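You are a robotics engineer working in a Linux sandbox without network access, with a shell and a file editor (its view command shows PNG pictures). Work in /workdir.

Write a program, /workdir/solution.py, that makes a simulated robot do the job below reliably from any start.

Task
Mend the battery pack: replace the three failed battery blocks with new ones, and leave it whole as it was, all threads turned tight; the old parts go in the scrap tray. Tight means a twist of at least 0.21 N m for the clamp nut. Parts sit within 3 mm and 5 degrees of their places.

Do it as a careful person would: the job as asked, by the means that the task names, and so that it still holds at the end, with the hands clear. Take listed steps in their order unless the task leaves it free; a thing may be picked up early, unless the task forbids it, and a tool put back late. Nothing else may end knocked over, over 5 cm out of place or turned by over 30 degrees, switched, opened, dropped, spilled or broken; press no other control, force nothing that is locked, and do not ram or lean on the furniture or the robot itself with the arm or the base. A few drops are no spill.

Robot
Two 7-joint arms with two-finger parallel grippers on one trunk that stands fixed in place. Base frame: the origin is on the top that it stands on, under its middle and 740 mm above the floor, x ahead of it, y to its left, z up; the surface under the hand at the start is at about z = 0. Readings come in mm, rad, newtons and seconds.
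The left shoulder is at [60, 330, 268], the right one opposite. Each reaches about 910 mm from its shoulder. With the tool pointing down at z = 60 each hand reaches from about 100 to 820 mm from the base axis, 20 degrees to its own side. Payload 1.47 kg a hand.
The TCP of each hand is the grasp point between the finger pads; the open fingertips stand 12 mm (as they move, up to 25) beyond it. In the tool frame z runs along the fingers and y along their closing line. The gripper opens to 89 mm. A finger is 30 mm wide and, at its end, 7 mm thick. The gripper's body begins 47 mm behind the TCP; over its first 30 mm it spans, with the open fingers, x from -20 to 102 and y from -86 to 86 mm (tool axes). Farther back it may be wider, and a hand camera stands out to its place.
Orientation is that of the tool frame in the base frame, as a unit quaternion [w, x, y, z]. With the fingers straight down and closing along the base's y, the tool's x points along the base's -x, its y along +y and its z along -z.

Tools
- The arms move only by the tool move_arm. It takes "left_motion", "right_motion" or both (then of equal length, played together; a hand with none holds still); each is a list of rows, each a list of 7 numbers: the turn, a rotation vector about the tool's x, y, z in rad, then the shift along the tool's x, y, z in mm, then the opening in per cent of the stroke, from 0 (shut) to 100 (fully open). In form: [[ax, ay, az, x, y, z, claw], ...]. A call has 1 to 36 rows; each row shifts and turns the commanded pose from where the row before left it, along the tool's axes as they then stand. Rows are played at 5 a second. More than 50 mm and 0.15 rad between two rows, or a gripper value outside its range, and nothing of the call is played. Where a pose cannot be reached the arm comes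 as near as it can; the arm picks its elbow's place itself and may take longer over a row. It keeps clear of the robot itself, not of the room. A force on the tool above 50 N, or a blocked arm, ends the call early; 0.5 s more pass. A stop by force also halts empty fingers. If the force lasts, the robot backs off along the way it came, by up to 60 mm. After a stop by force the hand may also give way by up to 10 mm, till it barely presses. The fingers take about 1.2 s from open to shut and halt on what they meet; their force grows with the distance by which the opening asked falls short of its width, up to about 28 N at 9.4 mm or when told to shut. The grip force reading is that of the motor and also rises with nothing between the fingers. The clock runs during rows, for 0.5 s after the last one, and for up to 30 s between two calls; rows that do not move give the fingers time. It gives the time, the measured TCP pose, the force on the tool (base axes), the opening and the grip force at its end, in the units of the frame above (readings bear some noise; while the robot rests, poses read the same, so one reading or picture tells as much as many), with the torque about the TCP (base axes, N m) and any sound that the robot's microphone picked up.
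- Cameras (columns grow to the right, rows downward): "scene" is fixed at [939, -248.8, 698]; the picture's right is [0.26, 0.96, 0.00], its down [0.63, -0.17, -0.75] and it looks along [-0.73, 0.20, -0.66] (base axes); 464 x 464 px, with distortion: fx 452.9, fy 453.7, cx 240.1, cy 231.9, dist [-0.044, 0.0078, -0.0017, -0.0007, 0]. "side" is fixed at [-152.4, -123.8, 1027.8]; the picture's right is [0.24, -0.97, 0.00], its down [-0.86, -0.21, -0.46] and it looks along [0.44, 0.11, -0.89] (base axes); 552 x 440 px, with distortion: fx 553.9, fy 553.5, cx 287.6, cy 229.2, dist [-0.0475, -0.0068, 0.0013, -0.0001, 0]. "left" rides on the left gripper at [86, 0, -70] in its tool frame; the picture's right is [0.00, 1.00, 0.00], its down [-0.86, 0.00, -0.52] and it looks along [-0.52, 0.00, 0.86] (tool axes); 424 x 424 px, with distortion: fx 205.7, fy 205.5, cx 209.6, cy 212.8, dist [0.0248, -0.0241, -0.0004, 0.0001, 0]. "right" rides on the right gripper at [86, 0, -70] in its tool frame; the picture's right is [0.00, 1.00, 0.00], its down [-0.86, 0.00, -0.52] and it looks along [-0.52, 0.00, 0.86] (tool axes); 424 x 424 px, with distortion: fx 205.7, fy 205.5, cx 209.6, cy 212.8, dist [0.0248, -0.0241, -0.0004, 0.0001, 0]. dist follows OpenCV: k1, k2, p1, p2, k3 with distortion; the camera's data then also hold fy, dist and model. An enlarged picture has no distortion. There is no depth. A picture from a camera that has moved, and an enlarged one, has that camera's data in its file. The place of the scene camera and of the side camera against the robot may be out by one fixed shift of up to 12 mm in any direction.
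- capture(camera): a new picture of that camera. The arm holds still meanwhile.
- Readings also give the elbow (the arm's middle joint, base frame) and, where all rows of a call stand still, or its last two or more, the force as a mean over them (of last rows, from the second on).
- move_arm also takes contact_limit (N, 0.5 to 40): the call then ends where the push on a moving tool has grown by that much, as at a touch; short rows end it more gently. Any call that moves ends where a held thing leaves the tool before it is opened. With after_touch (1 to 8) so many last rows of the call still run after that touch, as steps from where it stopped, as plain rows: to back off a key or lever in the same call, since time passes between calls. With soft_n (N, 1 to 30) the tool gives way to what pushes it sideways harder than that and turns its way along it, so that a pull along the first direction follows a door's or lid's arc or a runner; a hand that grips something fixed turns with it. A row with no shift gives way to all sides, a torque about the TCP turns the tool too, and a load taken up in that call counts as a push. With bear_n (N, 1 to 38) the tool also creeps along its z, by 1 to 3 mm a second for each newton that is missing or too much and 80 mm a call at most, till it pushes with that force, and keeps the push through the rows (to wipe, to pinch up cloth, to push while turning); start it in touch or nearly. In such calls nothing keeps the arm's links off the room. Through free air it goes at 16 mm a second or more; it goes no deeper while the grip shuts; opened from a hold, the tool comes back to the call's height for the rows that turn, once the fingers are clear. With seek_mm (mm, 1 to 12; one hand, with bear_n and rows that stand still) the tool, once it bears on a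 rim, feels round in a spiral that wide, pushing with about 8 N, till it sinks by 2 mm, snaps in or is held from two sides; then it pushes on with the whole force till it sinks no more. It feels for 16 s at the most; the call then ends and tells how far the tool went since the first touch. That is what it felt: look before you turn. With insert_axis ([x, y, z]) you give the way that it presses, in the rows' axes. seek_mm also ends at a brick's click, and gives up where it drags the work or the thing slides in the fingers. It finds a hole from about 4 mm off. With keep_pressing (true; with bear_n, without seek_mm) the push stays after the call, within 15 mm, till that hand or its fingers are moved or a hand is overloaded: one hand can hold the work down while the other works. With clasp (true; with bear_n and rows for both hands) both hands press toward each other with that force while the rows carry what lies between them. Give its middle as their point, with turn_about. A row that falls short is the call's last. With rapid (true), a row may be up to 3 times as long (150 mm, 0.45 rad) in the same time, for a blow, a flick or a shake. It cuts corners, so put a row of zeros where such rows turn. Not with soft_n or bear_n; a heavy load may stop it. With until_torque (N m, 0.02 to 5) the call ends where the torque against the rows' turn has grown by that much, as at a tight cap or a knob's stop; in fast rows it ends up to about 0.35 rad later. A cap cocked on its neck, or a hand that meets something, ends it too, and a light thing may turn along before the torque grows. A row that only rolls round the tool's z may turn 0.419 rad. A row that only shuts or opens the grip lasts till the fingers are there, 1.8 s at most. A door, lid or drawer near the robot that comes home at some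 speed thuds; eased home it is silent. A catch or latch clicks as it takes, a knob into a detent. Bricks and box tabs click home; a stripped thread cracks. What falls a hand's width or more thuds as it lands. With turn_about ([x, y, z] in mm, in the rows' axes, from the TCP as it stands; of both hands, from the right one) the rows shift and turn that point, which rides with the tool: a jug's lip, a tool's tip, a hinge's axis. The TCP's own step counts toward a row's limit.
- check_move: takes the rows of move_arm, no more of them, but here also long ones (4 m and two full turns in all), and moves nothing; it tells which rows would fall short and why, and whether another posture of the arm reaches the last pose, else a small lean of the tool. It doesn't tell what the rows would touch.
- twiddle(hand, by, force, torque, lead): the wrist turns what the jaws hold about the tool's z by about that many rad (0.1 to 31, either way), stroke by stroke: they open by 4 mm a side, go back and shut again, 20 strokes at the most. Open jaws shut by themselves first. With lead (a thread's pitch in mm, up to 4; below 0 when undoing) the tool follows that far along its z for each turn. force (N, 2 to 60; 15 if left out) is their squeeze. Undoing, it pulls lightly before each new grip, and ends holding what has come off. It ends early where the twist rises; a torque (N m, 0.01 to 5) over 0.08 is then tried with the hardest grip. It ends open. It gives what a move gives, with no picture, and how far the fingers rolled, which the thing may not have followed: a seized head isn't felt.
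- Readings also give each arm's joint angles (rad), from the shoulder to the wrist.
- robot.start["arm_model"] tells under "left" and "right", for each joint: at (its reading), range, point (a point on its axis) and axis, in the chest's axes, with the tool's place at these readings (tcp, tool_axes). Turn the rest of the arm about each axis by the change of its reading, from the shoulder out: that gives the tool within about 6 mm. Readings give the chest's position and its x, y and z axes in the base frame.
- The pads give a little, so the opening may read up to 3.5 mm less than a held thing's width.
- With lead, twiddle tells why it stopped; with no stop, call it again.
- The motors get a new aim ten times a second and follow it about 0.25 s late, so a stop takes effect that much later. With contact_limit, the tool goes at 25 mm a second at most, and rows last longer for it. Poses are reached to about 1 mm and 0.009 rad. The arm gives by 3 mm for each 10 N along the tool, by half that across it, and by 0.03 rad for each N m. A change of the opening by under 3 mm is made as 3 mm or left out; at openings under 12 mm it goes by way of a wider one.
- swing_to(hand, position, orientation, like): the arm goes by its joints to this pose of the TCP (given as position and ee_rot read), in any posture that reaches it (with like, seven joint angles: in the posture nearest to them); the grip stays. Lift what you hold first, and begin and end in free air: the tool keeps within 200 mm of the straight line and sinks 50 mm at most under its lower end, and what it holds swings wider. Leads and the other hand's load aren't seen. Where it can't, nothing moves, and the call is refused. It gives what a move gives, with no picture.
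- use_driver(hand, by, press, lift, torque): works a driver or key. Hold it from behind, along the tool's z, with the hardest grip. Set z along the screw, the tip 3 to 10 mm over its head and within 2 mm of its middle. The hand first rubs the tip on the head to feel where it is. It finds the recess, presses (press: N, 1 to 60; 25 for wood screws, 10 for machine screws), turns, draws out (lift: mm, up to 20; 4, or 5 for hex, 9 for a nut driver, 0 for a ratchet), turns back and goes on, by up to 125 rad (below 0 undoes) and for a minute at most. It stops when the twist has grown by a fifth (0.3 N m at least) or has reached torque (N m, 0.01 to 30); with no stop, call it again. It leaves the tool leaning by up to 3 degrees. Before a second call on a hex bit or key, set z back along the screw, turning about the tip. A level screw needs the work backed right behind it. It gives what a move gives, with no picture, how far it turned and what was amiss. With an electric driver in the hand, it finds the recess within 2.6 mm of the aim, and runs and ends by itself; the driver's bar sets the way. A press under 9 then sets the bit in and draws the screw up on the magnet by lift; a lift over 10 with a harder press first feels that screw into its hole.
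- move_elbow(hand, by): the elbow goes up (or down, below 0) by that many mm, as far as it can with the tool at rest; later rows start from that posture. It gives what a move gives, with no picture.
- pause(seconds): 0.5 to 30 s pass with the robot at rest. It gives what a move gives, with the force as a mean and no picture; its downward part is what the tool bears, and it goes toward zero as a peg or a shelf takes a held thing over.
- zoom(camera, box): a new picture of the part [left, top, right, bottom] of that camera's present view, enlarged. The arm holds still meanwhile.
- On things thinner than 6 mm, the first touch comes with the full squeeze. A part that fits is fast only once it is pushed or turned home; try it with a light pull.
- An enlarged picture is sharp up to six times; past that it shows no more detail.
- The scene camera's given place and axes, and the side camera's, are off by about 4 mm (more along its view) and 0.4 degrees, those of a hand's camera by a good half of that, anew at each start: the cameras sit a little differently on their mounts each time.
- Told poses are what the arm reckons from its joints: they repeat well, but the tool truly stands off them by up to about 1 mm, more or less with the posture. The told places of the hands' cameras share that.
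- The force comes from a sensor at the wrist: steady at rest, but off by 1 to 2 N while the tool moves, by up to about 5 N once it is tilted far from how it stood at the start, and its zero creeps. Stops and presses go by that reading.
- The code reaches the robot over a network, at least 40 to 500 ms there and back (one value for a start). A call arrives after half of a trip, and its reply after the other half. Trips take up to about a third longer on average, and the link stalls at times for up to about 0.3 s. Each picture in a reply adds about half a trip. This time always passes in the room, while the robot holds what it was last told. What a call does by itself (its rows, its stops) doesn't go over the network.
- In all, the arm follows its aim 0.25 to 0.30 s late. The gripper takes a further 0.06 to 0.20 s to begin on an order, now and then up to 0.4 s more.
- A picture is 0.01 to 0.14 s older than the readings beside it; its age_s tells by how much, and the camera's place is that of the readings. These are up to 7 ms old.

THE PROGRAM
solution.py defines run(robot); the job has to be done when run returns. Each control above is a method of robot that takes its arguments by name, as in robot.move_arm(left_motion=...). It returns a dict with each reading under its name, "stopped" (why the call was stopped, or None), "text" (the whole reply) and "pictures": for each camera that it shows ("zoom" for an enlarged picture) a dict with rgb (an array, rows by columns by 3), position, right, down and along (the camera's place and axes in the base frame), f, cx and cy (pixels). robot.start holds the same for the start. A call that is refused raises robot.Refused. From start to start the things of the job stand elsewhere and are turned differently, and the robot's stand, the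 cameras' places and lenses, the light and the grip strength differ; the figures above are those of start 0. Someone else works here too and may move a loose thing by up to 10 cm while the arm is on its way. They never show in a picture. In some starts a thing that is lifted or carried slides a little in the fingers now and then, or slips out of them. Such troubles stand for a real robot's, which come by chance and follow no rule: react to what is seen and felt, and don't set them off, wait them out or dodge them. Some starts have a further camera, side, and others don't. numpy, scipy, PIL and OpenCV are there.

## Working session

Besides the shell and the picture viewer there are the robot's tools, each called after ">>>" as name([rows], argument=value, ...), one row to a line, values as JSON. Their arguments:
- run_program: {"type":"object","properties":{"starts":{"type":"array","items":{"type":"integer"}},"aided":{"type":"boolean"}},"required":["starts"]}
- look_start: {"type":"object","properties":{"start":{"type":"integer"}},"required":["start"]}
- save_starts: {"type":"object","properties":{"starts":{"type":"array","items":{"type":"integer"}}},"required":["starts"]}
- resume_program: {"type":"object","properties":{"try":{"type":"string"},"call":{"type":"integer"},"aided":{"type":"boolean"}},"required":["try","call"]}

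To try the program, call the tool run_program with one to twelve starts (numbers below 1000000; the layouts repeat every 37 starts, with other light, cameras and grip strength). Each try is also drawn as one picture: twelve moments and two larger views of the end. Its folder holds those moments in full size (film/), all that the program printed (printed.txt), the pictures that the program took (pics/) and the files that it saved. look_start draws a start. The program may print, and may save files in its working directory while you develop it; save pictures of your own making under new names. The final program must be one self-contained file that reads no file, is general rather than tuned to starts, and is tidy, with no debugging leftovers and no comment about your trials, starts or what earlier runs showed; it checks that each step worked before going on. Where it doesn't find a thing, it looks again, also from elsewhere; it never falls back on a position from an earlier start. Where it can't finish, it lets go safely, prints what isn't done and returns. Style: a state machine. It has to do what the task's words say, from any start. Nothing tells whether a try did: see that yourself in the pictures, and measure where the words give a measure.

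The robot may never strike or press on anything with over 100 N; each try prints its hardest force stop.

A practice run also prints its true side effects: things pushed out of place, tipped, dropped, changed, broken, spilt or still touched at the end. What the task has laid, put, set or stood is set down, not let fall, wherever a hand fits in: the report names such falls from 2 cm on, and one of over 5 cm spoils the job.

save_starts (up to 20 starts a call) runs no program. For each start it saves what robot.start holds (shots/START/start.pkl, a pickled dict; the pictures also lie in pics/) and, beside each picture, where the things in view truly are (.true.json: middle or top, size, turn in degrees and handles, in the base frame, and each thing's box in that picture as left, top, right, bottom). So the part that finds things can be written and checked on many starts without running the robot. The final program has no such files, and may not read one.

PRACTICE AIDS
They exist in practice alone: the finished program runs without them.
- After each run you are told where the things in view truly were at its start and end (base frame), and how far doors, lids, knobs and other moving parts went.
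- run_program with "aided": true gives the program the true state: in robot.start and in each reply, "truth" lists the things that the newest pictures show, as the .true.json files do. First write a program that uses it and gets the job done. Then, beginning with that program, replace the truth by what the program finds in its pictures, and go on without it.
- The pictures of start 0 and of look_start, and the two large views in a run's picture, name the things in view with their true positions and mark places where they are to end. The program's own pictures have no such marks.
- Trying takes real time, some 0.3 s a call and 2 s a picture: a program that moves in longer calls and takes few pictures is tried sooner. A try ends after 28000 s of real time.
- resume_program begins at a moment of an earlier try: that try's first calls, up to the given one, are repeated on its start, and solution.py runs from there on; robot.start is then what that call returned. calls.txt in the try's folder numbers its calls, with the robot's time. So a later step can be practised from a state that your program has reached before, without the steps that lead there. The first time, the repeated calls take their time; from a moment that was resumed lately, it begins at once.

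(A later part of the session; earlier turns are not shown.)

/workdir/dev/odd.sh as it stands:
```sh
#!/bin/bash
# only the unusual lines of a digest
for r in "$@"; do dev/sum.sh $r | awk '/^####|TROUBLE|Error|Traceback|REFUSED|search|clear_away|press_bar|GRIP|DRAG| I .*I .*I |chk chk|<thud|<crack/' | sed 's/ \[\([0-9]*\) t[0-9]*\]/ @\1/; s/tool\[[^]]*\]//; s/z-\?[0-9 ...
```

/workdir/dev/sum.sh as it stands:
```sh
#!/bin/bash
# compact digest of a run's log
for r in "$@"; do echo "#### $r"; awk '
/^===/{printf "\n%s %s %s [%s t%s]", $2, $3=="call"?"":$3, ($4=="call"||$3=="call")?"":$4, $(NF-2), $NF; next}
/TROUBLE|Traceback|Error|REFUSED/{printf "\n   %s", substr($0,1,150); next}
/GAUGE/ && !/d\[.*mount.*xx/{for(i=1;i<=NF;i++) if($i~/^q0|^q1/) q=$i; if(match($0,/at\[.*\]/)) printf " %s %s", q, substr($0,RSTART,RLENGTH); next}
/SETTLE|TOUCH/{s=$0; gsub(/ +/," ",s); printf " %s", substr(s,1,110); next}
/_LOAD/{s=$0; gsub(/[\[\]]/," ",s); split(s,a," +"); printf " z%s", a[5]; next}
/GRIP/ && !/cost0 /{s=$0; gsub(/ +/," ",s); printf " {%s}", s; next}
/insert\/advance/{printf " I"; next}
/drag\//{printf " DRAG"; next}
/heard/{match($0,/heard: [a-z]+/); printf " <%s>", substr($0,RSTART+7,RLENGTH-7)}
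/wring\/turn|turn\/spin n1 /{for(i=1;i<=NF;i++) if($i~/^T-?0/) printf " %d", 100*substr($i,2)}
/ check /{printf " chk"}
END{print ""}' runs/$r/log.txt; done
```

```bash
cd /workdir && W=210 N=60 dev/odd.sh 041_start160; W=210 N=14 dev/odd.sh 041_start161
```

```text
#### 041_start160
   !!! TROUBLE put_aside INJECTED drop of the red bus bar at [380.41  25.52 134.52]
search red bus @179  SETTLE red bus bar astray [392.05 37.93 24.14 -92.76] tilt 169 err[1.32 0.79 0.36] dyaw0.2 tilt180
clear_away red bus @207 DRAG DRAG
search red bus @213  SETTLE red bus bar astray [440.51 35.88 23.68 -93.11] tilt 171 err[-1.34 -0.01 -0.17] dyaw-0.1 tilt180
clear_away red bus @237 { GRIP left red bus bar astray cost18 width16.0 open36.0 steps1.5  lean9 wind124}
search red bus @251  SETTLE red bus bar astray [230.88 467.28 8. 165.68] tilt 90 err[-0.24 -0.31 -0. ] dyaw0.7 tilt90
clear_away red bus @278 { GRIP left red bus bar astray cost18 width24.0 open44.0 steps0.5  lean0 wind128}
search red bus @293  SETTLE red bus bar astray [231.17 465.52 8. 161.75] tilt 90 err[-0.25 0.02 0. ] dyaw-1.2 tilt90
clear_away red bus @319 { GRIP left red bus bar astray cost18 width24.0 open44.0 steps0.5  lean0 wind127}
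search red bus @334  SETTLE red bus bar astray [226.73 449.32 8. 162.4 ] tilt 90 err[ 0.6 -0.26 -0. ] dyaw-2.6 tilt90
clear_away red bus @361 { GRIP left red bus bar astray cost18 width24.0 open44.0 steps0.5  lean0 wind132}
search red bus @377  SETTLE red bus bar astray [227.55 457.06 8. 158.55] tilt 90 err[-0.55 0.47 0. ] dyaw-6.4 tilt90
clear_away red bus @405 { GRIP left red bus bar astray cost18 width24.0 open44.0 steps0.5  lean0 wind130}
   !!! TROUBLE clear_away the left arm did not get there
clear_away red bus @417 { GRIP left red bus bar astray cost18 width24.0 open44.0 steps0.5  lean0 wind310}
   !!! TROUBLE clear_away the left arm did not get there
clear_away red bus @430 { GRIP left red bus bar astray cost20 width24.0 open44.0 steps0.5  lean0 wind132}
search red bus @447  SETTLE red bus bar astray [226.69 478.87 8. 144.69] tilt 90 err[-0.36 0.51 -0. ] dyaw-5.3 tilt90
clear_away red bus @476 { GRIP left red bus bar astray cost18 width24.0 open44.0 steps0.5  lean0 wind109}
search red bus @491  SETTLE red bus bar astray [228.16 455.17 8. 163.7 ] tilt 90 err[ 0.06 -0.42 0. ] dyaw-1.3 tilt90
clear_away red bus @518 { GRIP left red bus bar astray cost18 width24.0 open44.0 steps0.5  lean0 wind131}
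   !!! TROUBLE clear_away the left arm did not get there
clear_away red bus @530 { GRIP left red bus bar astray cost18 width24.0 open44.0 steps0.5  lean0 wind311}
   !!! TROUBLE clear_away the left arm did not get there
clear_away red bus @543 { GRIP left red bus bar astray cost20 width24.0 open44.0 steps0.5  lean0 wind133}
search red bus @560  SETTLE red bus bar table [230.48 486.22 0. 150.01] tilt 1 err[-0.6 0.12 -0.39] dyaw0.0 tilt0
   !!! TROUBLE scrap_block INJECTED drop of the failed block at [326.98 -98.13 177.55]
search failed block @617  SETTLE failed block pack [314.42 -64.45 6. 0.07] tilt 0 err[-0.28 -0.17 -0.24] dyaw0.0 tilt0
   !!! TROUBLE scrap_block INJECTED drop of the failed block on lifting
search failed block @650  SETTLE failed block astray [314.82 -58.02 20.33 0.01] tilt 21 err[-0.25 0.01 0.09] dyaw0.0 tilt21
scrap_block failed block @674 DRAG DRAG
search failed block @679  SETTLE failed block astray [313.75 -57.83 20.51 0.01] tilt 21 err[-0.3 0.12 0.23] dyaw0.0 tilt21
scrap_block failed block @705 { GRIP right failed block astray cost23 width25.2 open28.6 steps0  lean21 wind223}
   !!! TROUBLE scrap_block the fingers do not get round the failed block
search failed block @713  SETTLE failed block astray [313.82 -58.05 20.46 0.06] tilt 21 err[-0.29 0.04 0.23] dyaw0.1 tilt21
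scrap_block failed block @737 { GRIP right failed block astray cost23 width25.2 open28.6 steps0  lean21 wind43}
   !!! TROUBLE scrap_block the fingers do not get round the failed block
search failed block @746  SETTLE failed block astray [313.58 -59.42 19.67 -0.04] tilt 20 err[-0.46 -0.55 -0.26] dyaw-0.0 tilt21
scrap_block failed block @774 DRAG DRAG
search failed block @782  SETTLE failed block astray [313.84 -58.4 20.27 0.03] tilt 21 err[-0.25 -0.18 0.1 ] dyaw0.0 tilt21
scrap_block failed block @809 { GRIP right failed block astray cost23 width25.2 open28.6 steps0  lean21 wind43}
   !!! TROUBLE scrap_block the fingers do not get round the failed block
search failed block @817  SETTLE failed block astray [313.71 -59.22 20.03 -0.01] tilt 20 err[-0.39 -0.6 0.01] dyaw-0.0 tilt21
scrap_block failed block @843 DRAG DRAG
search failed block @851  SETTLE failed block astray [306.28 -59.61 20.45 -1.88] tilt 21 err[-0.23 0.58 0.26] dyaw0.1 tilt21
scrap_block failed block @877 { GRIP right failed block astray cost19 width25.2 open28.6 steps0  lean21 wind226}
   !!! TROUBLE scrap_block the fingers do not get round the failed block
search failed block @884  SETTLE failed block astray [306.15 -60.13 20.1 -1.9 ] tilt 20 err[-0.34 0.35 0.02] dyaw0.1 tilt21
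scrap_block failed block @910 { GRIP right failed block astray cost19 width25.2 open28.6 steps0  lean20 wind226}
   !!! TROUBLE scrap_block the fingers do not get round the failed block
search failed block @917  SETTLE failed block astray [306.15 -59.95 20.23 -1.79] tilt 21 err[-0.32 0.37 0.09] dyaw0.2 tilt21
scrap_block failed block @942 DRAG DRAG
search failed block @950  SETTLE failed block astray [312.23 -83.85 19.96 -0.26] tilt 21 err[-0.87 0.47 -0.17] dyaw-0.3 tilt21
   !!! TROUBLE scrap_block the fingers do not get round the failed block
search failed block @985  SETTLE failed block astray [312.37 -83.53 20.17 -0.27] tilt 21 err[-0.76 0.77 0.03] dyaw-0.3 tilt21
scrap_block failed block @1012 { GRIP right failed block astray cost20 width25.2 open45.2 steps0  lean40 wind42}
   !!! TROUBLE scrap_block the fingers do not get round the failed block
search failed block @1024  SETTLE failed block astray [312.31 -83.4 20.17 -0.27] tilt 21 err[-0.81 -0.17 0. ] dyaw-0.3 tilt21
scrap_block failed block @1049 { GRIP right failed block astray cost19 width25.2 open45.2 steps0  lean40 wind41}
#### 041_start161
   !!! TROUBLE put_aside INJECTED drop of the clamp bar at [245.   -80.56 162.9 ]
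search clamp bar @163  SETTLE clamp bar astray [ 206.17 -41.63 11.4 -113.75] tilt 104 err[-0.17 0.68 -0.51] dyaw0.3 tilt104
clear_away clamp bar @190 { GRIP right clamp bar astray cost22 width24.0 open44.0 steps0.5  lean14 wind173}
search clamp bar @205  SETTLE clamp bar astray [ 118.27 -206.68 11.4 105.07] tilt 104 err[ 0.03 0.29 -0.51] dyaw0.1 tilt104
clear_away clamp bar @234 chk chk chk chk chk chk chk chk chk chk chk chk chk chk chk chk chk chk chk chk chk chk
   !!! TROUBLE clear_away no hand gets to the clamp bar
clear_away clamp bar @259 chk chk chk chk chk chk chk chk chk chk chk chk chk chk chk chk chk chk chk chk chk chk
   !!! TROUBLE clear_away no hand gets to the clamp bar
clear_away clamp bar @283 chk chk chk chk chk chk chk chk chk chk chk chk chk chk chk chk chk chk chk chk chk chk
   !!! TROUBLE clear_away no hand gets to the clamp bar
clear_away clamp bar @307 chk chk chk chk chk chk chk chk chk chk chk chk chk chk chk chk chk chk chk chk chk chk
   !!! TROUBLE clear_away no hand gets to the clamp bar
clear_away clamp bar @331 chk chk chk chk chk chk chk chk chk chk chk chk chk chk chk chk chk chk chk chk chk chk
```

```bash
cd /workdir; wc -l src/*.py; cat build.py; ls dev; ls runs | tail -15
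```

```text
   115 src/a_geom.py
   250 src/b_models.py
   320 src/c_vision.py
   291 src/d_arm.py
   195 src/e_bench.py
   368 src/f_hands.py
   445 src/g_job.py
  1984 total
import sys,glob,argparse
ap=argparse.ArgumentParser(); ap.add_argument('--dev',action='store_true'); ap.add_argument('--resume'); ap.add_argument('--stop',default=''); ap.add_argument('--extra'); a=ap.parse_args()
s=''.join(open(f).read() for f in sorted(glob.glob('/workdir/src/*.py')))
if a.dev:
    call=int(a.resume.split('_')[-1][:-4]) if a.resume else 0
    s+=f"\nRESUME={('/workdir/'+a.resume) if a.resume else None!r}; CALL0={call}; STOP={a.stop.split(',') if a.stop else None!r}\n"+open('/workdir/dev/harness.py').read()
    if a.extra: s+='\n'+open(a.extra).read()
compile(s,'solution.py','exec'); open('/workdir/solution.py','w').write(s); print(len(s.splitlines()),'lines')
base.py
c1.py
c2.py
cases.py
col.py
drop.py
drop2.py
e1.py
e10.py
e11.py
e2.py
e3.py
e4.py
e5.py
e6.py
e7.py
e8.py
e9.py
ed.py
fv.py
harness.py
lab.py
loc.py
meas.py
odd.sh
post.py
rect.py
st.py
sum.sh
t1.py
t10.py
t11.py
t12.py
t13.py
t2.py
t3.py
t4.py
t5.py
t6.py
t7.py
t8.py
t9.py
truthscene.py
unused.py
viz.py
x1.py
x10.py
x11.py
x12.py
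x2.py
x3.py
x4.py
x5.py
x6.py
x7.py
x8.py
x9.py
040_start157
040_start158
040_start159
041_start152
041_start156
041_start158
041_start160
041_start161
041_start162
041_start163
041_start164
041_start165
041_start166
041_start167
041_start185
```

```bash
cd /workdir; cat src/a_geom.py src/b_models.py
```

```text
"""Mends the battery pack: nuts, clamp bar and bus bars off, failed blocks out, new ones in, all back on."""
from collections import namedtuple
from contextlib import suppress
from enum import Enum, auto
from functools import cache, cached_property
from heapq import heapify, heappop, heappush
from itertools import islice, product

import cv2
import numpy as np
from scipy.ndimage import distance_transform_edt
from scipy.spatial.transform import Rotation


# ---------------------------------------------------------------- geometry (mm, degrees, 4 x 4 poses)

def pose(x=0.0, y=0.0, z=0.0, yaw=0.0, pitch=0.0, roll=0.0):
    T = np.eye(4)
    T[:3, :3] = Rotation.from_euler('ZYX', [yaw, pitch, roll], degrees=True).as_matrix()
    T[:3, 3] = x, y, z
    return T


def twist(v):
    """The pose made of a shift and a rotation vector, or an array of such poses."""
    v = np.asarray(v, float)
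    T = np.tile(np.eye(4), (*v.shape[:-1], 1, 1))
    turns = Rotation.from_rotvec(v[..., 3:].reshape(-1, 3), degrees=True)
    T[..., :3, :3] = turns.as_matrix().reshape(*T.shape[:-2], 3, 3)
    T[..., :3, 3] = v[..., :3]
    return T


def untwist(T):
    return np.r_[T[:3, 3], Rotation.from_matrix(T[:3, :3]).as_rotvec(degrees=True)]


def apply(T, points):
    return np.asarray(points, float) @ T[:3, :3].T + T[:3, 3]


def wrap(angle, period=360.0):
    return (angle + period / 2) % period - period / 2


def ramp(value, low, high):
    return np.clip((value - low) / (high - low), 0, 1)


def heading(T):
    """Yaw of a thing or of the tool, read from its y axis, which stays level when it pitches."""
    return np.degrees(np.arctan2(-T[..., 0, 1], T[..., 1, 1]))


def tilt(T):
    """How far a thing leans from upright."""
    return np.degrees(np.arccos(np.clip(T[..., 2, 2], -1, 1)))


def alike(a, b, distance, angle):
    between = untwist(inv(a) @ b)
    return np.linalg.norm(between[:3]) < distance and np.linalg.norm(between[3:]) < angle


def raised(T, dz):
    return pose(z=dz) @ T


def levelled(T, z):
    return pose(T[0, 3], T[1, 3], z, heading(T))


def box(x, y, z):
    """Corners of a box, from a pair of limits for each axis."""
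    return np.unique([[a, b, c] for a in x for b in y for c in z], axis=0).astype(float)


def patch(x, y, z, length, width):
    return box((x - length / 2, x + length / 2), (y - width / 2, y + width / 2), (z, z))


def ring(x, y, z, radius):
    a = np.linspace(0, 2 * np.pi, 24, endpoint=False)
    return np.c_[x + radius * np.cos(a), y + radius * np.sin(a), np.full(len(a), z)]


def outline(x, y, z, step=8.0):
    """Points round a level rectangle."""
    xs, ys = (np.linspace(*limits, int(abs(limits[1] - limits[0]) / step) + 2) for limits in (x, y))
    return np.array([[a, b, z] for a in xs for b in y] + [[a, b, z] for a in x for b in ys], float)


def grid(centre, half, step, z):
    axes = [c + np.arange(-round(h / step), round(h / step) + 1) * step for c, h in zip(centre, half)]
    return np.stack([*np.meshgrid(*axes, indexing='ij'), np.full([len(a) for a in axes], float(z))], -1)


def outside(beyond):
    """Distance from a box, below 0 inside, for points that lie so far beyond its faces along each axis."""
    return np.linalg.norm(np.maximum(beyond, 0), axis=-1) + np.minimum(beyond.max(-1), 0)


inv = np.linalg.inv
DOWN = pose(pitch=180)


def within_lean(tool):
    """Whether the tool points down steeply enough for the arm; it can lean farther with its camera on top."""
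    return tool[2, 2] < -0.54 and tool[2, 0] > -0.62


def backed(tool, distance):
    """The tool's pose after backing off as straight up as the plane of its pads allows."""
    way = np.array([0, 0, 1]) - tool[2, 1] * tool[:3, 1]
    return pose(*distance * way / np.linalg.norm(way)) @ tool


# ---------------------------------------------------------------- the gripper

WRIST_POINT = (0, 0, -247)      # where the wrist bends, in the tool frame


def fingertip(opening):
    """How far the fingertips stand beyond the TCP."""
    return 25 - 13 * (max(opening - 20, 0) / 69) ** 2


def gripper_solids(opening):
    """What the hand's camera sees of the gripper, as convex solids in the tool frame."""
    half, tip = opening / 2, fingertip(opening)
    solids = [box((-22, 22), (-60, 60), (-66, -43))]
    for side in (-1, 1):
        solids.append(np.r_[box((-16, 16), (side * (half - 0.3), side * (half + 8)), (tip + 1, tip + 1)),
                            box((-16, 16), (side * (half - 0.3), side * (half + 16)), (tip - 45, tip - 8))])
        solids.append(np.r_[box((-19, 19), (side * half, side * (half + 26)), (tip - 55, tip - 38)),
                            box((-19, 19), (side * 10, side * (55 + 0.4 * half)), (-60, -55))])
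    return solids


@cache
def gripper_points(opening):
    """Points on the hull of the gripper and wrist, in the tool frame."""
    half, tip, wide = opening / 2, fingertip(opening), 50 + 0.41 * opening
    points = [outline((-22, 22), (-wide, wide), z) for z in (-47, -62)]
    points += [outline((22, 104), (-45, 45), -47), outline((-45, 110), (-50, 50), -90, 20)]
    points += [ring(0, 0, z, radius) for z, radius in ((-140, 55), (-200, 55), (-270, 70))]
    for side, z in product((-1, 1), np.linspace(tip, -38, 8)):
        thick = np.interp(-z, (-tip, 9 - tip, 35 - tip, 30), (7, 14.5, 16, 42))
        points.append(outline((-15, 15), (side * half, side * (half + thick)), z))
    return np.vstack(points)


# ---------------------------------------------------------------- the parts

SLOTS = (-105, -63, -21, 21, 63, 105)   # along the pack
STUD, RAIL = 140, 38                    # studs and pins along the pack; bus bars across it
FLOOR, BLOCK_TOP, BAR_SEAT, PIN_TOP, TRAY_FLOOR = 6, 68, 72, 82, 4
NUT_SEAT, NUT_START, STUD_TOP = 76, 83, 86
THREAD, POCKET = 1.25, 17               # the nuts' pitch; the depth of a block's pocket
MATERIALS = ('table', 'plain', 'red', 'orange', 'yellow', 'green', 'any')

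# The tool's pose in a part's frame, the width between the fingers, a cost that is 0 for the part's usual grip,
# and the ways to put the part down with it, as (steps left until it stands, pose), the best first.
Grip = namedtuple('Grip', 'pose width cost rests')


def slab(material, x, y, z, rounded=False):
    """A solid from a pair of limits, or a half width, for each axis; a rounded one is an upright cylinder."""
    low, high = np.transpose([sorted(limits) if np.ndim(limits) else (-limits, limits) for limits in (x, y, z)])
    return np.r_[(low + high) / 2, (high - low) / 2, rounded, MATERIALS.index(material)]


def rod(material, x, y, z, radius):
    return slab(material, (x - radius, x + radius), (y - radius, y + radius), z, True)


def can_lay(steps, T, grip, width):
    """Whether a grip lets the hand put a part down at T. To draw a bar over, it has to lean to that side."""
    tool = T @ grip
    lowest = apply(tool, gripper_points(round(width) + (3 if steps % 1 else 6)))[:, 2].min()
    if steps % 1:
        return within_lean(tool) and lowest > -1 and width > 11 and abs(grip[0, 0]) > 0.99 and tool[1, 2] * T[2, 1] < 0
    return within_lean(tool) and lowest > 1


class Model:
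    """The shape and look of a kind of part. Its frame stands on its foot, with x along it toward the red end or side.

    solids: its body, from slab and rod. marks: convex outlines or single edges to fit, each with its channel.
    pattern: rectangles (material, x, y, length, width, weight) as seen from above at the height face.
    period: the turn after which it looks the same. hold: the TCP's height and the width at its usual grip, and
    its weight in N. rests: the ways to put it down, as (steps left until it stands, roll, pitch).
    """

    def __init__(self, solids, marks, pattern, face, period, hold=(0, 0, 0), rests=()):
        self.solids, self.marks, self.pattern, self.face, self.period = np.array(solids), marks, pattern, face, period
        self.height, self.width, self.weight = hold
        self.turns = range(0, 360, 30 if period < 90 else 180)
        self.half = (abs(self.solids[:, :3]) + self.solids[:, 3:6]).max(0) * (1, 1, 0.5)
        self.centre = np.array([0, 0, self.half[2]])
        self.corners = self.centre + self.half * box((-1, 1), (-1, 1), (-1, 1))
        self.rests = [(steps, pose(pitch=pitch) @ pose(**{'yaw' if period < 90 else 'roll': roll}))
                      for steps, roll, pitch in rests]

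    def gap(self, points):
        """How far points in its frame lie outside its body."""
        offset = abs(points[..., None, :] - self.solids[:, :3])
        radial = np.hypot(offset[..., :1], offset[..., 1:2]) * (1, 0, 0) + offset * (0, 0, 1)
        return outside(np.where(self.solids[:, 6:7] > 0, radial, offset) - self.solids[:, 3:6]).min(-1)

    def cast(self, origin, rays):
        """How far along the rays its body is first met, all solids taken as boxes, and the material there."""
        rays = np.float32(rays + 1e-7)[..., None, :]
        middle, reach = np.float32(self.solids[:, :3] - origin) / rays, np.float32(self.solids[:, 3:6]) / abs(rays)
        near, far = (middle - reach).max(-1), (middle + reach).min(-1)
        near[(near > far) | (near < 0)] = np.inf
        return near.min(-1), self.solids[near.argmin(-1), 7]

    @cached_property
    def skin(self):
        """Points spread evenly over its surface in no order, as rows of place, normal times area, and material."""
        step, rows = np.sqrt((self.solids[:, 3:6].prod(1, keepdims=True) / self.solids[:, 3:6]).sum() / 700), []
        for solid, axis, side in product(self.solids, range(3), (-1, 1)):
            cells = [np.linspace(-1, 1, 2 * int(2 * half / step) + 3)[1::2] for half in solid[3:6]]
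            cells[axis] = [side]
            unit = np.array(list(product(*cells)), float)
            normal = np.tile(side * np.eye(3)[axis], (len(unit), 1))
            area = 4 * solid[3:6].prod() / solid[3 + axis] / len(unit) * (np.pi / 4 if solid[6] else 1)
            if solid[6]:
                unit[:, :2] *= (abs(unit[:, :2]).max(1) / np.hypot(unit[:, 0], unit[:, 1] + 1e-9))[:, None]
                normal = normal if axis == 2 else unit * (1, 1, 0)
            points = solid[:3] + unit * solid[3:6]
            exposed = self.gap(points + 0.05 * normal) > 0
            rows.append(np.c_[points, area * normal, np.full(len(unit), solid[7])][exposed])
        return np.random.default_rng(0).permutation(np.vstack(rows))

    def stance(self, attitude):
        """Its pose when it lies in an attitude with its middle over the origin."""
        x, y, _ = apply(attitude, self.centre)
        return pose(-x, -y, -apply(attitude, self.skin[:, :3])[:, 2].min()) @ attitude

    def nearest_rest(self, T):
        return max(self.rests, key=lambda rest: rest[1][2, :3] @ T[2, :3])

    def flattened(self, T, floor):
        """The poses near T in which it lies by itself on a floor at some height."""
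        middle, poses = apply(T, self.centre), []
        for steps, attitude in self.rests:
            up = T[:3, :3] @ attitude[2, :3]
            if steps % 1 == 0 and up[2] > 0.3:
                turn = Rotation.align_vectors((0, 0, 1), up)[0].as_rotvec(degrees=True)
                height = floor + apply(self.stance(attitude), self.centre)[2]
                poses.append(twist([*middle[:2], height, *turn]) @ pose(*-middle) @ T)
        return np.array(poses)

    @cached_property
    def usual_grips(self):
        return [Grip(pose(z=self.height, yaw=turn) @ DOWN, self.width, 0, [(0, np.eye(4))]) for turn in self.turns]

    @cached_property
    def other_grips(self):
        """All grips at which both pads meet enough of it, and with which it can be put down again."""
        closings = [pose(yaw=turn) for turn in self.turns] + [pose(roll=90), pose(roll=-90)]
        rests = [(steps, self.stance(attitude)) for steps, attitude in self.rests]
        areas, grips = np.linalg.norm(self.skin[:, 3:6], axis=1), []
        for closing, quarter, angle in product(closings, range(0, 360, 90), (0, 15, 35, 55, 75)):
            frame = pose(*self.centre) @ closing @ pose(pitch=quarter + angle)
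            x, y, z = apply(inv(frame), self.skin[:, :3]).T
            for shift, depth in product((0, -6, 6, -12, 12, -24, 24, -60, 60, -110, 110), (9, 12, 16, 21, 27)):
                edge = np.minimum(15 - abs(x - shift), z[abs(x - shift) < 15].min(initial=999) + depth - z)
                if not (edge > 1).any():
                    continue
                low, high = y[edge > -2].min(), y[edge > -2].max()
                pads = [(edge > 1) & (abs(y - side) < 1.3) for side in (low, high)]
                area = min(areas[pad].sum() for pad in pads)
                if area > 40 and high - low < 70:
                    tip, lever = z[edge > 0].min() + depth, np.hypot(x[pads[0]].mean(), z[pads[0]].mean())
                    tool = frame @ pose(shift, (low + high) / 2, tip - fingertip(high - low))
                    fitting = [rest for rest in rests if can_lay(*rest, tool, high - low)]
                    if fitting and self.weight * lever < 8 * np.sqrt(area):     # else it swings round in the fingers
                        grips.append(Grip(tool, high - low, 10 + 4 * (25 + lever) / np.sqrt(area), fitting))
        return grips


def placed(marks, T):
    return [(channel, apply(T, points)) for channel, points in marks]


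def joined(things):
    """One model of things, given as (model, pose), that stand square to each other."""
    solids = [np.c_[apply(T, model.solids[:, :3]), model.solids[:, 3:6] @ abs(T[:3, :3]).T, model.solids[:, 6:]]
              for model, T in things]
    return Model(np.vstack(solids), [mark for model, T in things for mark in placed(model.marks, T)], (), 0, 360)


def block_model(label):
    solids = [slab('plain', 48, 12.5, (0, 62)), slab(label, 48.1, 12.6, (32, 56)), slab(label, 27, 11, (62, 62.2)),
              slab('red', (28, 48.1), 12.6, (56, 61)), slab('red', (29, 47), 11, (62, 62.2)),
              *(rod('plain', x, 0, (62, 66), 4) for x in (-RAIL, RAIL))]
    marks = [(label, patch(0, 0, 62.2, 54, 22)), ('red', patch(RAIL, 0, 62.2, 18, 22)),
             *(('white', ring(x, 0, 66, 3.8)) for x in (-RAIL, RAIL))]
    pattern = [(label, 0, 0, 54, 20, 0.4), ('red', RAIL, 0, 18, 20, 0.6), ('red', RAIL, 0, 44, 46, -0.45),
               ('plain', -RAIL, 0, 18, 20, 0.2)]
    rests = [(0, 0, 0), (1, 0, 90), (1, 0, -90), (2, 90, 0), (2, -90, 0)]
    return Model(solids, marks, pattern, 62, 360, (61.5, 25, 3.6), rests)


def bar_rests(lying):
    """Half steps stand on an edge: from there a bar is drawn over on to its foot, or from its back on to its side."""
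    return [(steps, side * roll, 0) for steps, roll in ((0, 0), (0.5, 52), (1, lying), (1.5, 142)) for side in (-1, 1)]


def bus_bar_model(colour):
    material, strokes = ('red', [(10, 2.4), (2.4, 10)]) if colour == 'red' else ('plain', [(10, 2.4)])
    solids = [slab(material, 149, 8, (0.2, 12)), slab(material, 30, 7, (12, 24)), slab('orange', 128, 5, (0, 0.2))]
    marks = [('white', patch(x, 0, 12.4, *stroke)) for x in (-85, 85) for stroke in strokes]
    marks += [(colour, box((-149, 149), (-8, 8), (0, 12))), *(('hole', ring(x, 0, 12, 3.5)) for x in (-STUD, STUD))]
    return Model(solids, marks, (), 12, 180, (28.5, 16, 1.3), bar_rests(90))


def pack_model():
    solids = [slab('plain', 60, 155, (0, FLOOR)), *(slab('plain', (56 * k, 60 * k), 155, (0, 24)) for k in (-1, 1))]
    solids += [slab('plain', 53, (y + 14 * k, y + 17 * k), (0, 22)) for y in SLOTS for k in (-1, 1)]
    marks = []
    for y in (-STUD, STUD):
        solids += [rod('plain', 0, y, (0, BLOCK_TOP), 5.5), rod('plain', 0, y, (0, STUD_TOP), 4)]
        for x, material in ((-RAIL, 'plain'), (RAIL, 'red')):
            solids += [slab(material, (x - 8, x + 8), (y - 7.5, y + 7.5), (0, BAR_SEAT)),
                       rod('yellow', x, y, (0, PIN_TOP), 2.5)]
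            marks += [('brass', ring(x, y, PIN_TOP, 2))]
    pattern = [('red', RAIL, 0, 14, 298, 0.45), ('plain', -RAIL, 0, 14, 298, 0.15), ('yellow', 0, 0, 16, 306, 0.5),
               ('red', 0, 0, 14, 298, -0.3), ('yellow', 0, 0, 100, 360, -0.3)]
    return Model(solids, marks, pattern, 86, 360)


PACK = pack_model()
NEW_BLOCK, FAILED_BLOCK = block_model('green'), block_model('orange')
RED_BAR, BLACK_BAR = bus_bar_model('red'), bus_bar_model('black')
CLAMP_BAR = Model([slab('yellow', 153, 10, (0, 8)), slab('yellow', 95, 6, (8, 24))],
                  [('yellow', box((-153, 153), (-10, 10), (0.3, 7.7))),
                   *(('yellow', np.array([[152.7 * k, 8 * k, 7.6], [152.7 * k, -8 * k, 7.6]])) for k in (-1, 1))],
                  (), 10, 180, (35, 12, 1.5), bar_rests(104))
NUT = Model([rod('yellow', 0, 0, (16, 30), 13.6), rod('yellow', 0, 0, (0, 16), 9)], [('brass', ring(0, 0, 30, 13.2))],
            (), 30, 1, (38, 27.5, 0.7), [(0, 0, 0), *((1, roll, 90) for roll in range(0, 360, 30)), (2, 0, 180)])
TRAY = Model([slab('red', 116, 96, (0, TRAY_FLOOR)), *(slab('red', (116 * k, 120 * k), 100, (0, 40)) for k in (-1, 1)),
              *(slab('red', 120, (96 * k, 100 * k), (0, 40)) for k in (-1, 1))],
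             [('red', box((-120, 120), (-100, 100), (0, 40)))],
             [('red', 0, 0, 240, 200, 2.6), ('red', 0, 0, 300, 260, -2.6)], 30, 180)
COLUMN = Model([rod('any', 0, 0, (0, 500), 62)], (), (), 0, 1)     # the robot's post, and each of its shoulders
WALL = Model([slab('any', 700, 200, (0, 1000))], (), (), 0, 180)
LEAFLET = Model([slab('any', 95, 225, (0, 375))], (), (), 0, 360)
LEAFLET_FOOT = Model([slab('any', 96, 210, (0, 1))], (),           # its frame lies in the middle of the front edge
                     [('white', 40, 0, 80, 420, 0.4), ('table', 20, 0, 40, 420, -1), ('table', -10, 0, 20, 420, 0.3),
                      *(('table', 20, y, 40, 20, 0.2) for y in (-220, 220))], 0, 360)

RED_SEAT, BLACK_SEAT, CLAMP_SEAT = pose(RAIL, 0, BAR_SEAT, 90), pose(-RAIL, 0, BAR_SEAT, 90), pose(0, 0, BLOCK_TOP, 90)


def gauge_model(red_on, black_on):
    """The pack by its finest marks: the signs on the bus bars that are on it, and the pins of those that are off."""
    marks, pins = [], [('brass', ring(x, 0, PIN_TOP - BAR_SEAT, 2)) for x in (-STUD, STUD)]
    for bar, seat, on in ((RED_BAR, RED_SEAT, red_on), (BLACK_BAR, BLACK_SEAT, black_on)):
        marks += placed([mark for mark in bar.marks if mark[0] == 'white'] if on else pins, seat)
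    return Model(PACK.solids, marks, (), 0, 360)
```

```bash
cd /workdir; cat src/c_vision.py
```

```text
# ---------------------------------------------------------------- seeing

# Mixes of R, G and B in which a material is brighter than what lies round it.
CHANNELS = {'red': (1, -1, 0), 'yellow': (0, 1, -1), 'green': (-0.5, 1, -0.5), 'white': (0, 0.3, 0.7),
            'orange': (1, 0, -1), 'brass': (1, 0, -0.4), 'hole': (-1, 0, 0), 'black': (1, -1.7, 0.7)}
FAR = 3000.0
WIDE = (6, 3, 1.5, 1)                    # how far edges are looked for, round by round


def materials(rgb):
    """How much each pixel looks like each material, from 0 to 1."""
    r, g, b = np.moveaxis(cv2.GaussianBlur(rgb, (0, 0), 0.6) + 4.0, -1, 0)
    warm, sunny, bright = (r - g) / (r + g), (g - b) / (g + b), (r + g + b) / 3
    leafy = (g - (r + b) / 2) / bright
    plain = ramp(leafy, 0.12, 0.07) * ramp(abs(warm), 0.16, 0.1) * ramp(abs(sunny), 0.16, 0.1)
    table = ramp(leafy, 0.06, 0.12) * ramp(leafy, 0.45, 0.33) * ramp(warm, -0.02, -0.06)
    daylight = np.median(np.r_[bright[(table > 0.5) & (bright > 45)], np.full(2000, 75)])
    shade = ramp(bright / daylight, 0.56, 0.42) * ramp(warm, 0.1, 0.04)    # dark sides look just like shadows
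    glare = ramp(np.minimum(r, g), 215, 240) * ramp(sunny, 0.0, 0.03)
    return {'red': ramp(warm, 0.1, 0.22) * ramp(sunny, 0.19, 0.11),
            'orange': ramp(warm, 0.11, 0.19) * ramp(sunny, 0.1, 0.17),
            'yellow': np.maximum(ramp(sunny, 0.1, 0.22) * ramp(warm, -0.09, -0.03) * ramp(warm, 0.26, 0.16), glare),
            'green': ramp(leafy, 0.3, 0.42) * ramp(warm, -0.05, -0.12),
            'table': table,
            'plain': np.maximum(plain * ramp(bright, 165, 125), shade),
            'any': np.ones_like(plain),
            'white': plain * ramp(bright, 95, 125)}


class View:
    """A picture, freed of distortion, with its camera's place and the solids that hide parts of the scene in it."""

    def __init__(self, picture, mount=np.eye(4), cover=()):
        f, cx, cy = picture['f'], picture['cx'], picture['cy']
        self.lens = np.array([[f, 0, cx], [0, picture.get('fy', f), cy], [0, 0, 1.0]])
        rgb, bends = np.float32(picture['rgb']), np.array(picture.get('dist', [0.0] * 5), float)
        self.rgb = cv2.undistort(rgb, self.lens, bends)
        self.open = np.float32(cv2.undistort(np.ones(rgb.shape[:2], np.float32), self.lens, bends) > 0.99)
        self.told = np.eye(4)
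        self.told[:3, :3] = Rotation.from_matrix(np.c_[picture['right'], picture['down'], picture['along']]).as_matrix()
        self.told[:3, 3] = picture['position']
        self.camera = self.told @ mount
        self.depth = np.full(self.open.shape, FAR, np.float32)
        self.layers = {}
        for solid in cover:
            corners = self.project(solid)[0].clip(-5000, 5000).round().astype(np.int32)
            cv2.fillConvexPoly(self.open, cv2.convexHull(corners), 0)

    def project(self, points, camera=None):
        """Pixels of points in the base frame, and the mm that a pixel spans at each."""
        local = apply(inv(self.camera if camera is None else camera), points)
        depth = np.maximum(local[..., 2], 5.0)
        return self.lens[:2, 2] + self.lens.diagonal()[:2] * local[..., :2] / depth[..., None], depth / self.lens[0, 0]

    def layer(self, name):
        if name not in self.layers:
            self.layers[name] = cv2.GaussianBlur(self.rgb @ np.float32(CHANNELS[name]), (0, 0), 0.9)
        return self.layers[name]

    @cached_property
    def looks(self):
        return materials(self.rgb)

    @staticmethod
    def sample(image, pixels):
        pixels = pixels.astype(np.float32)
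        return cv2.remap(image, pixels[..., 0], pixels[..., 1], cv2.INTER_LINEAR, borderValue=0)

    def expect(self, things, table):
        """Takes in what is known to be there: things as (model, pose), and the table top's limits in x and y.

        That gives the depth of each pixel, and how well the known scene explains its colour.
        """
        (height, width), eye = self.open.shape, self.camera[:3, 3]
        rays = np.stack(np.broadcast_arrays(np.arange(0.5, width, 2), np.arange(0.5, height, 2)[:, None], 1), -1)
        rays = rays @ (self.camera[:3, :3] @ inv(self.lens)).T
        depth = eye[2] / np.maximum(-rays[..., 2], eye[2] / FAR)
        hits = eye[:2] + depth[..., None] * rays[..., :2]
        shown = np.where(((hits > table[0]) & (hits < table[1])).all(-1), 0, MATERIALS.index('any'))
        for model, T in things:
            pixels = (self.project(apply(T, model.corners))[0] / 2).clip(0, width).astype(int)
            window = tuple(slice(low, high + 2) for low, high in zip(pixels.min(0), pixels.max(0)))[::-1]
            near, material = model.cast(apply(inv(T), eye), rays[window] @ T[:3, :3])
            shown[window] = np.where(near < depth[window], material, shown[window])
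            depth[window] = np.minimum(near, depth[window])
        self.depth, shown = (cv2.resize(np.float32(image), (width, height), interpolation=cv2.INTER_NEAREST)
                             for image in (depth, shown))
        doubt = np.ones((2 * int(1 + 2 * self.lens[0, 0] / eye[2]) + 1,) * 2)
        self.known = np.max([cv2.dilate(np.uint8(shown == k), doubt) * self.looks[name]
                             for k, name in enumerate(MATERIALS)], 0)
        self.clear = self.depth * self.open * (shown != MATERIALS.index('any'))
        self.clear[[0, -1]] = self.clear[:, [0, -1]] = 0
        self.gains = np.stack([self.looks[name] - self.known for name in MATERIALS])
        return self


def mosaic(views, names, points):
    """The materials at a grid of points, as a mean over the views that show them, and where any does."""
    sums, total = {name: 0.0 for name in names}, 0.0
    for view in views:
        pixels, size = view.project(points)
        weight = view.sample(view.open, pixels) / np.float32(size) ** 2
        total = total + weight
        for name in names:
            sums[name] = sums[name] + weight * view.sample(view.looks[name], pixels)
    return {name: sums[name] / np.maximum(total, 1e-6) for name in names}, np.float32(total > 1e-3)


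def detect(views, model, centre, half, step, count=1, yaws=None):
    """The likeliest upright poses of a model in a window of the table and of yaws, as (score, pose), best first."""
    reach = max(np.hypot(abs(x) + a / 2, abs(y) + b / 2) for _, x, y, a, b, _ in model.pattern)
    points = grid(centre, np.add(half, reach), step, model.face)
    maps, seen = mosaic(views, {p[0] for p in model.pattern}, points)
    offsets = grid((0, 0), (reach, reach), step, 0)
    best, best_yaw = np.full(seen.shape, -9.0), np.zeros(seen.shape)
    for yaw in np.arange(*yaws or (0, model.period), min(10.0, np.degrees(7 / reach))):
        local = offsets @ pose(yaw=yaw)[:3, :3]
        score = 0.0
        for name, x, y, a, b, weight in model.pattern:
            inside = np.float32(ramp(a / 2 - abs(local[..., 0] - x), -step / 2, step / 2)
                                * ramp(b / 2 - abs(local[..., 1] - y), -step / 2, step / 2))
            inside /= inside.sum()
            shown = cv2.filter2D(seen, -1, inside, borderType=cv2.BORDER_CONSTANT)
            found = cv2.filter2D(maps[name], -1, inside, borderType=cv2.BORDER_CONSTANT)
            score = score + weight * found / (0.3 + 0.7 * shown)
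        best_yaw[score > best] = yaw
        best = np.maximum(best, score)
    best[(abs(points[..., :2] - centre) > half).any(-1)] = -9.0
    hits = []
    for _ in range(count):
        at = np.unravel_index(best.argmax(), best.shape)
        T = pose(*points[at][:2], 0, best_yaw[at])
        hits.append((best[at], T))
        best[(abs(apply(inv(T), points)[..., :2]) < model.half[:2] * 1.6).all(-1)] = -9.0
    return hits


def find_edges(view, camera, model, T, span):
    """Looks for the outline of each mark within span mm of where the pose T puts it.

    Gives a row for each point of it in view: the model's point, the pixel found, the normal in mm a pixel,
    the weight (0 where no edge shows) and the point's share of its mark.
    """
    found = []
    for channel, points in model.marks:
        pixels = view.project(apply(T, points), camera)[0]
        start = cv2.convexHull(pixels.astype(np.float32), returnPoints=False)[:, 0]
        start, end = (start, np.roll(start, -1)) if len(points) > 2 else np.array([[0], [1]])
        side = pixels[end] - pixels[start]
        length = np.linalg.norm(side, axis=1) + 1e-9
        number = int(np.clip(length.sum() / 3, 8, 80))
        due = np.sqrt(np.linalg.norm(points[end] - points[start], axis=1))   # short sides get more than their share
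        way = (np.arange(number) + 0.5) / number * due.sum()
        k = np.searchsorted(np.cumsum(due), way)
        share = 1 - (np.cumsum(due)[k] - way) / due[k]
        local = points[start[k]] + share[:, None] * (points[end[k]] - points[start[k]])
        at, size = view.project(apply(T, local), camera)
        normal = np.c_[side[k, 1], -side[k, 0]] / length[k, None]
        limit = np.maximum(span / size, 2.5)
        steps = np.linspace(-1, 1, 41) * limit[:, None]
        line = at[:, None] + steps[..., None] * normal[:, None]
        usable = view.sample(view.open, at[:, None] + np.array([[-3], [0], [3]]) * normal[:, None]).min(1) > 0.99
        usable &= view.sample(view.depth, at[None])[0] > size * view.lens[0, 0] - 6
        layer = view.layer(channel)
        fall = view.sample(layer, line - normal[:, None]) - view.sample(layer, line + normal[:, None])
        fall *= view.sample(view.open, line) > 0.99
        peak = (fall * (1 - 0.5 * np.linspace(-1, 1, 41) ** 2)).argmax(1)
        near = abs(steps - steps[np.arange(number), peak, None]) < np.maximum(2.0, limit / 19)[:, None]
        top = (fall * near).max(1)
        mass = near * np.maximum(fall - 0.6 * top[:, None], 0) + 1e-9
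        shift = (mass * steps).sum(1) / mass.sum(1)
        good = (top > 7) & (peak > 0) & (peak < 40)
        weight = good * np.sqrt(8 / number) * ramp(top, 0, 25) / (0.15 + 0.3 * size)
        found.append(np.c_[local, at + shift[:, None] * normal, normal * size[:, None], weight,
                           np.full(number, 1 / number)][usable])
    return np.vstack(found)


def fit(views, model, T, spread, spans=WIDE, mount_spread=()):
    """Fits a pose to the outlines in the views; spread is how far each of its six freedoms may be off.

    With mount_spread the error in the camera's mount is fitted too. Gives the pose, the mount's correction and
    a quality: the share of the outline that was found where they put it, in the direction where it is least.
    """
    spread = np.r_[spread, mount_spread]
    x, unit, pivot = np.zeros(len(spread)), np.eye(len(spread)), pose(z=model.face)

    def unpack(x):
        values = np.r_[x * spread, np.zeros(6)]
        return T @ pivot @ twist(values[:6]) @ inv(pivot), twist(values[6:12])

    def misses(x):
        thing, mount = unpack(x)
        pixels = np.vstack([view.project(apply(thing, e[:, :3]), view.camera @ mount)[0]
                            for view, e in zip(views, edges)])
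        return ((pixels - every[:, 3:5]) * every[:, 5:7]).sum(1)

    for span in spans:
        thing, mount = unpack(x)
        edges = [find_edges(view, view.camera @ mount, model, thing, span) for view in views]
        every = np.vstack(edges)
        miss = misses(x)
        slope = np.stack([(misses(x + 0.01 * e) - miss) / 0.01 for e in unit], 1)
        step = np.zeros(len(x))
        for soft in np.geomspace(span, span / 4, 10):
            weight = every[:, 7] ** 2 / (1 + ((miss + slope @ step) / soft) ** 2) ** 2
            step = -np.linalg.solve(slope.T * weight @ slope + unit, slope.T * weight @ miss + x)
        x = x + step
    size = np.linalg.norm(every[:, 5:7], axis=1)
    normal = every[:, 5:7] / size[:, None]
    agree = (every[:, 7] > 0) & (abs(misses(x)) < 0.5 + 0.6 * size)
    shown, found = (normal.T * weight @ normal for weight in (every[:, 8], every[:, 8] * agree))
    return (*unpack(x), np.linalg.eigvals(np.linalg.solve(shown + 0.03 * np.eye(2), found)).real.min())


def weigh(views, skin, poses, gains=True):
    """For each pose: the sum, over the pixels that the skin would cover, of how much better it explains them than
    the known scene does (or without gains, of how well it does), and their number."""
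    points = np.float32(np.c_[skin[:, :3], np.ones(len(skin))].T)
    planes = np.float32(np.c_[skin[:, 3:6], -(skin[:, :3] * skin[:, 3:6]).sum(1)].T)
    total, area, backward = 0.0, 0.0, inv(poses)
    for view in views:
        height, width = view.clear.shape
        u, v, depth = np.moveaxis(np.float32(view.lens @ inv(view.camera)[:3] @ poses) @ points, 1, 0)
        depth = np.maximum(depth, 20)
        at = np.int32(v / depth + 0.5).clip(0, height - 1) * width + np.int32(u / depth + 0.5).clip(0, width - 1)
        weight = np.maximum(np.float32(backward @ view.camera[:, 3]) @ planes, 0) / (depth * depth * depth)
        weight *= depth < view.clear.take(at) + 3
        gain = view.gains.take(at + np.int32(skin[:, 6]) * height * width)
        total = total + (weight * (gain if gains else gain + view.known.take(at))).sum(1)
        area = area + weight.sum(1)
    return total, area + 1e-9


def refine(views, model, poses, stages, level):
    """Improves poses by random trials, and gives them best first. Level ones only slide and turn on the table.

    Each stage is (poses kept, points of skin, rounds, step in mm). Poses under the table or above it are less likely.
    """
    random, middle, brood = np.random.default_rng(1), pose(*model.centre), 8
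    scale = np.r_[1, 1, 1, 80 / np.linalg.norm(model.half * (1 - np.eye(3)), axis=1)]

    def score(trials):
        lowest = (trials[:, 2, :3] @ skin[:, :3].T).min(1) + trials[:, 2, 3]
        gain, area = weigh(views, skin, trials)
        return gain + area * (0.03 * np.minimum(lowest + 1, 0) - 0.06 * ramp(lowest, 2, 14))

    for keep, count, rounds, step in stages:
        skin = model.skin[:count]
        scores = score(poses)
        best = np.argsort(-scores)[:keep]
        poses, scores = poses[best], scores[best]
        for _ in range(rounds):
            shape = len(poses), brood, 6
            moves = step * scale * random.normal(size=shape) * random.choice((0, 0, 0.4, 1), shape)
            if level:
                upward = poses[:, 2, :3, None] * poses[:, 2, None, :3]
                moves = np.concatenate([moves[..., :3] @ (np.eye(3) - upward), moves[..., 3:] @ upward], -1)
            trials = poses[:, None] @ middle @ twist(moves) @ inv(middle)
            tried = score(trials.reshape(-1, 4, 4)).reshape(-1, brood)
            better = tried.max(1) > scores
            poses[better], scores[better] = trials[better, tried.argmax(1)[better]], tried.max(1)[better]
    return poses[np.argsort(-scores)]


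def locate(views, model, places, level=False):
    """The pose in which a model, near some of the places, best explains what the known scene leaves unexplained."""
    random = np.random.default_rng(2)
    votes, voters = np.zeros(len(places)), np.full(len(places), 0.7)
    for view in views:
        pixels, size = view.project(places)
        at = tuple(pixels.round().astype(int).clip(0, np.array(view.clear.shape[::-1]) - 1).T[::-1])
        seen = size * view.lens[0, 0] < view.clear[at]
        votes += seen * view.gains[np.unique(model.skin[:, 6]).astype(int)].max(0)[at]
        voters += seen
    likely = np.maximum(votes / voters, 0) ** 3 + 1e-9
    start, end = places[random.choice(len(places), (2, 6000), p=likely / likely.sum())]
    along = end - start + random.normal(size=start.shape)
    close = np.linalg.norm(along, axis=1, keepdims=True) < 2 * model.half.max()
    angles = np.c_[np.arctan2(along[:, 1], along[:, 0]), np.arctan2(-along[:, 2], np.hypot(along[:, 0], along[:, 1])),
                   random.integers(4, size=len(along)) * np.pi / 2]
    seeds = np.c_[start + close * along / 2, angles]
    if level:
        seeds[:, 2], angles = model.centre[2], angles * (1, 0, 0)
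    seeds[:, 3:] = Rotation.from_euler('ZYX', angles).as_rotvec(degrees=True)
    poses = refine(views, model, twist(seeds) @ pose(*-model.centre), ((200, 120, 6, 14), (30, 300, 12, 6)), level)
    flips = Rotation.create_group('C4' if level else 'O').as_rotvec(degrees=True)
    flips = pose(*model.centre) @ twist(np.c_[0 * flips, flips]) @ pose(*-model.centre)
    for count, stages in ((3, ((40, 600, 10, 4), (6, 1500, 12, 2))), (1, ((8, 3000, 10, 2), (3, None, 12, 0.8)))):
        poses = refine(views, model, (poses[:count, None] @ flips).reshape(-1, 4, 4), stages, level)
    return poses[0]


def lay_flat(views, model, T, floor):
    """A pose near T in which a model lies on a floor by itself, unless T explains the views much better."""
    poses = model.flattened(T, floor)
    if not len(poses):
        return T
    flat = refine(views, model, poses, ((8, 2000, 14, 3), (3, None, 10, 1)), True)[0]
    gains = weigh(views, model.skin, np.array([flat, T]))[0]
    return flat if gains[0] > 0.82 * gains[1] else T


def likeness(views, model, T):
    """How well the pixels that a model would cover at a pose match it, and how much better than the known scene."""
    (match, area), (gain, _) = (weigh(views, model.skin, T[None], gains) for gains in (False, True))
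    return (match / area)[0], (gain / area)[0]


def seek(views, model, centre, halves, level):
    """The likeliest pose of a model in windows of several sizes round a centre; None if the views show it in none."""
    best, most = None, 0.8 * model.half[:2].prod() / 300 ** 2
    for half in halves if views else ():
        places = np.vstack([grid(centre, np.broadcast_to(half, 2), 6, z).reshape(-1, 3) for z in range(6, 125, 10)])
        T = locate(views, model, places, level)
        (match, gain), total = likeness(views, model, T), weigh(views, model.skin, T[None])[0][0]
        if match > (0.4 if level else 0.54) and gain > 0.15 and total > most:
            best, most = T, total
    return best
```

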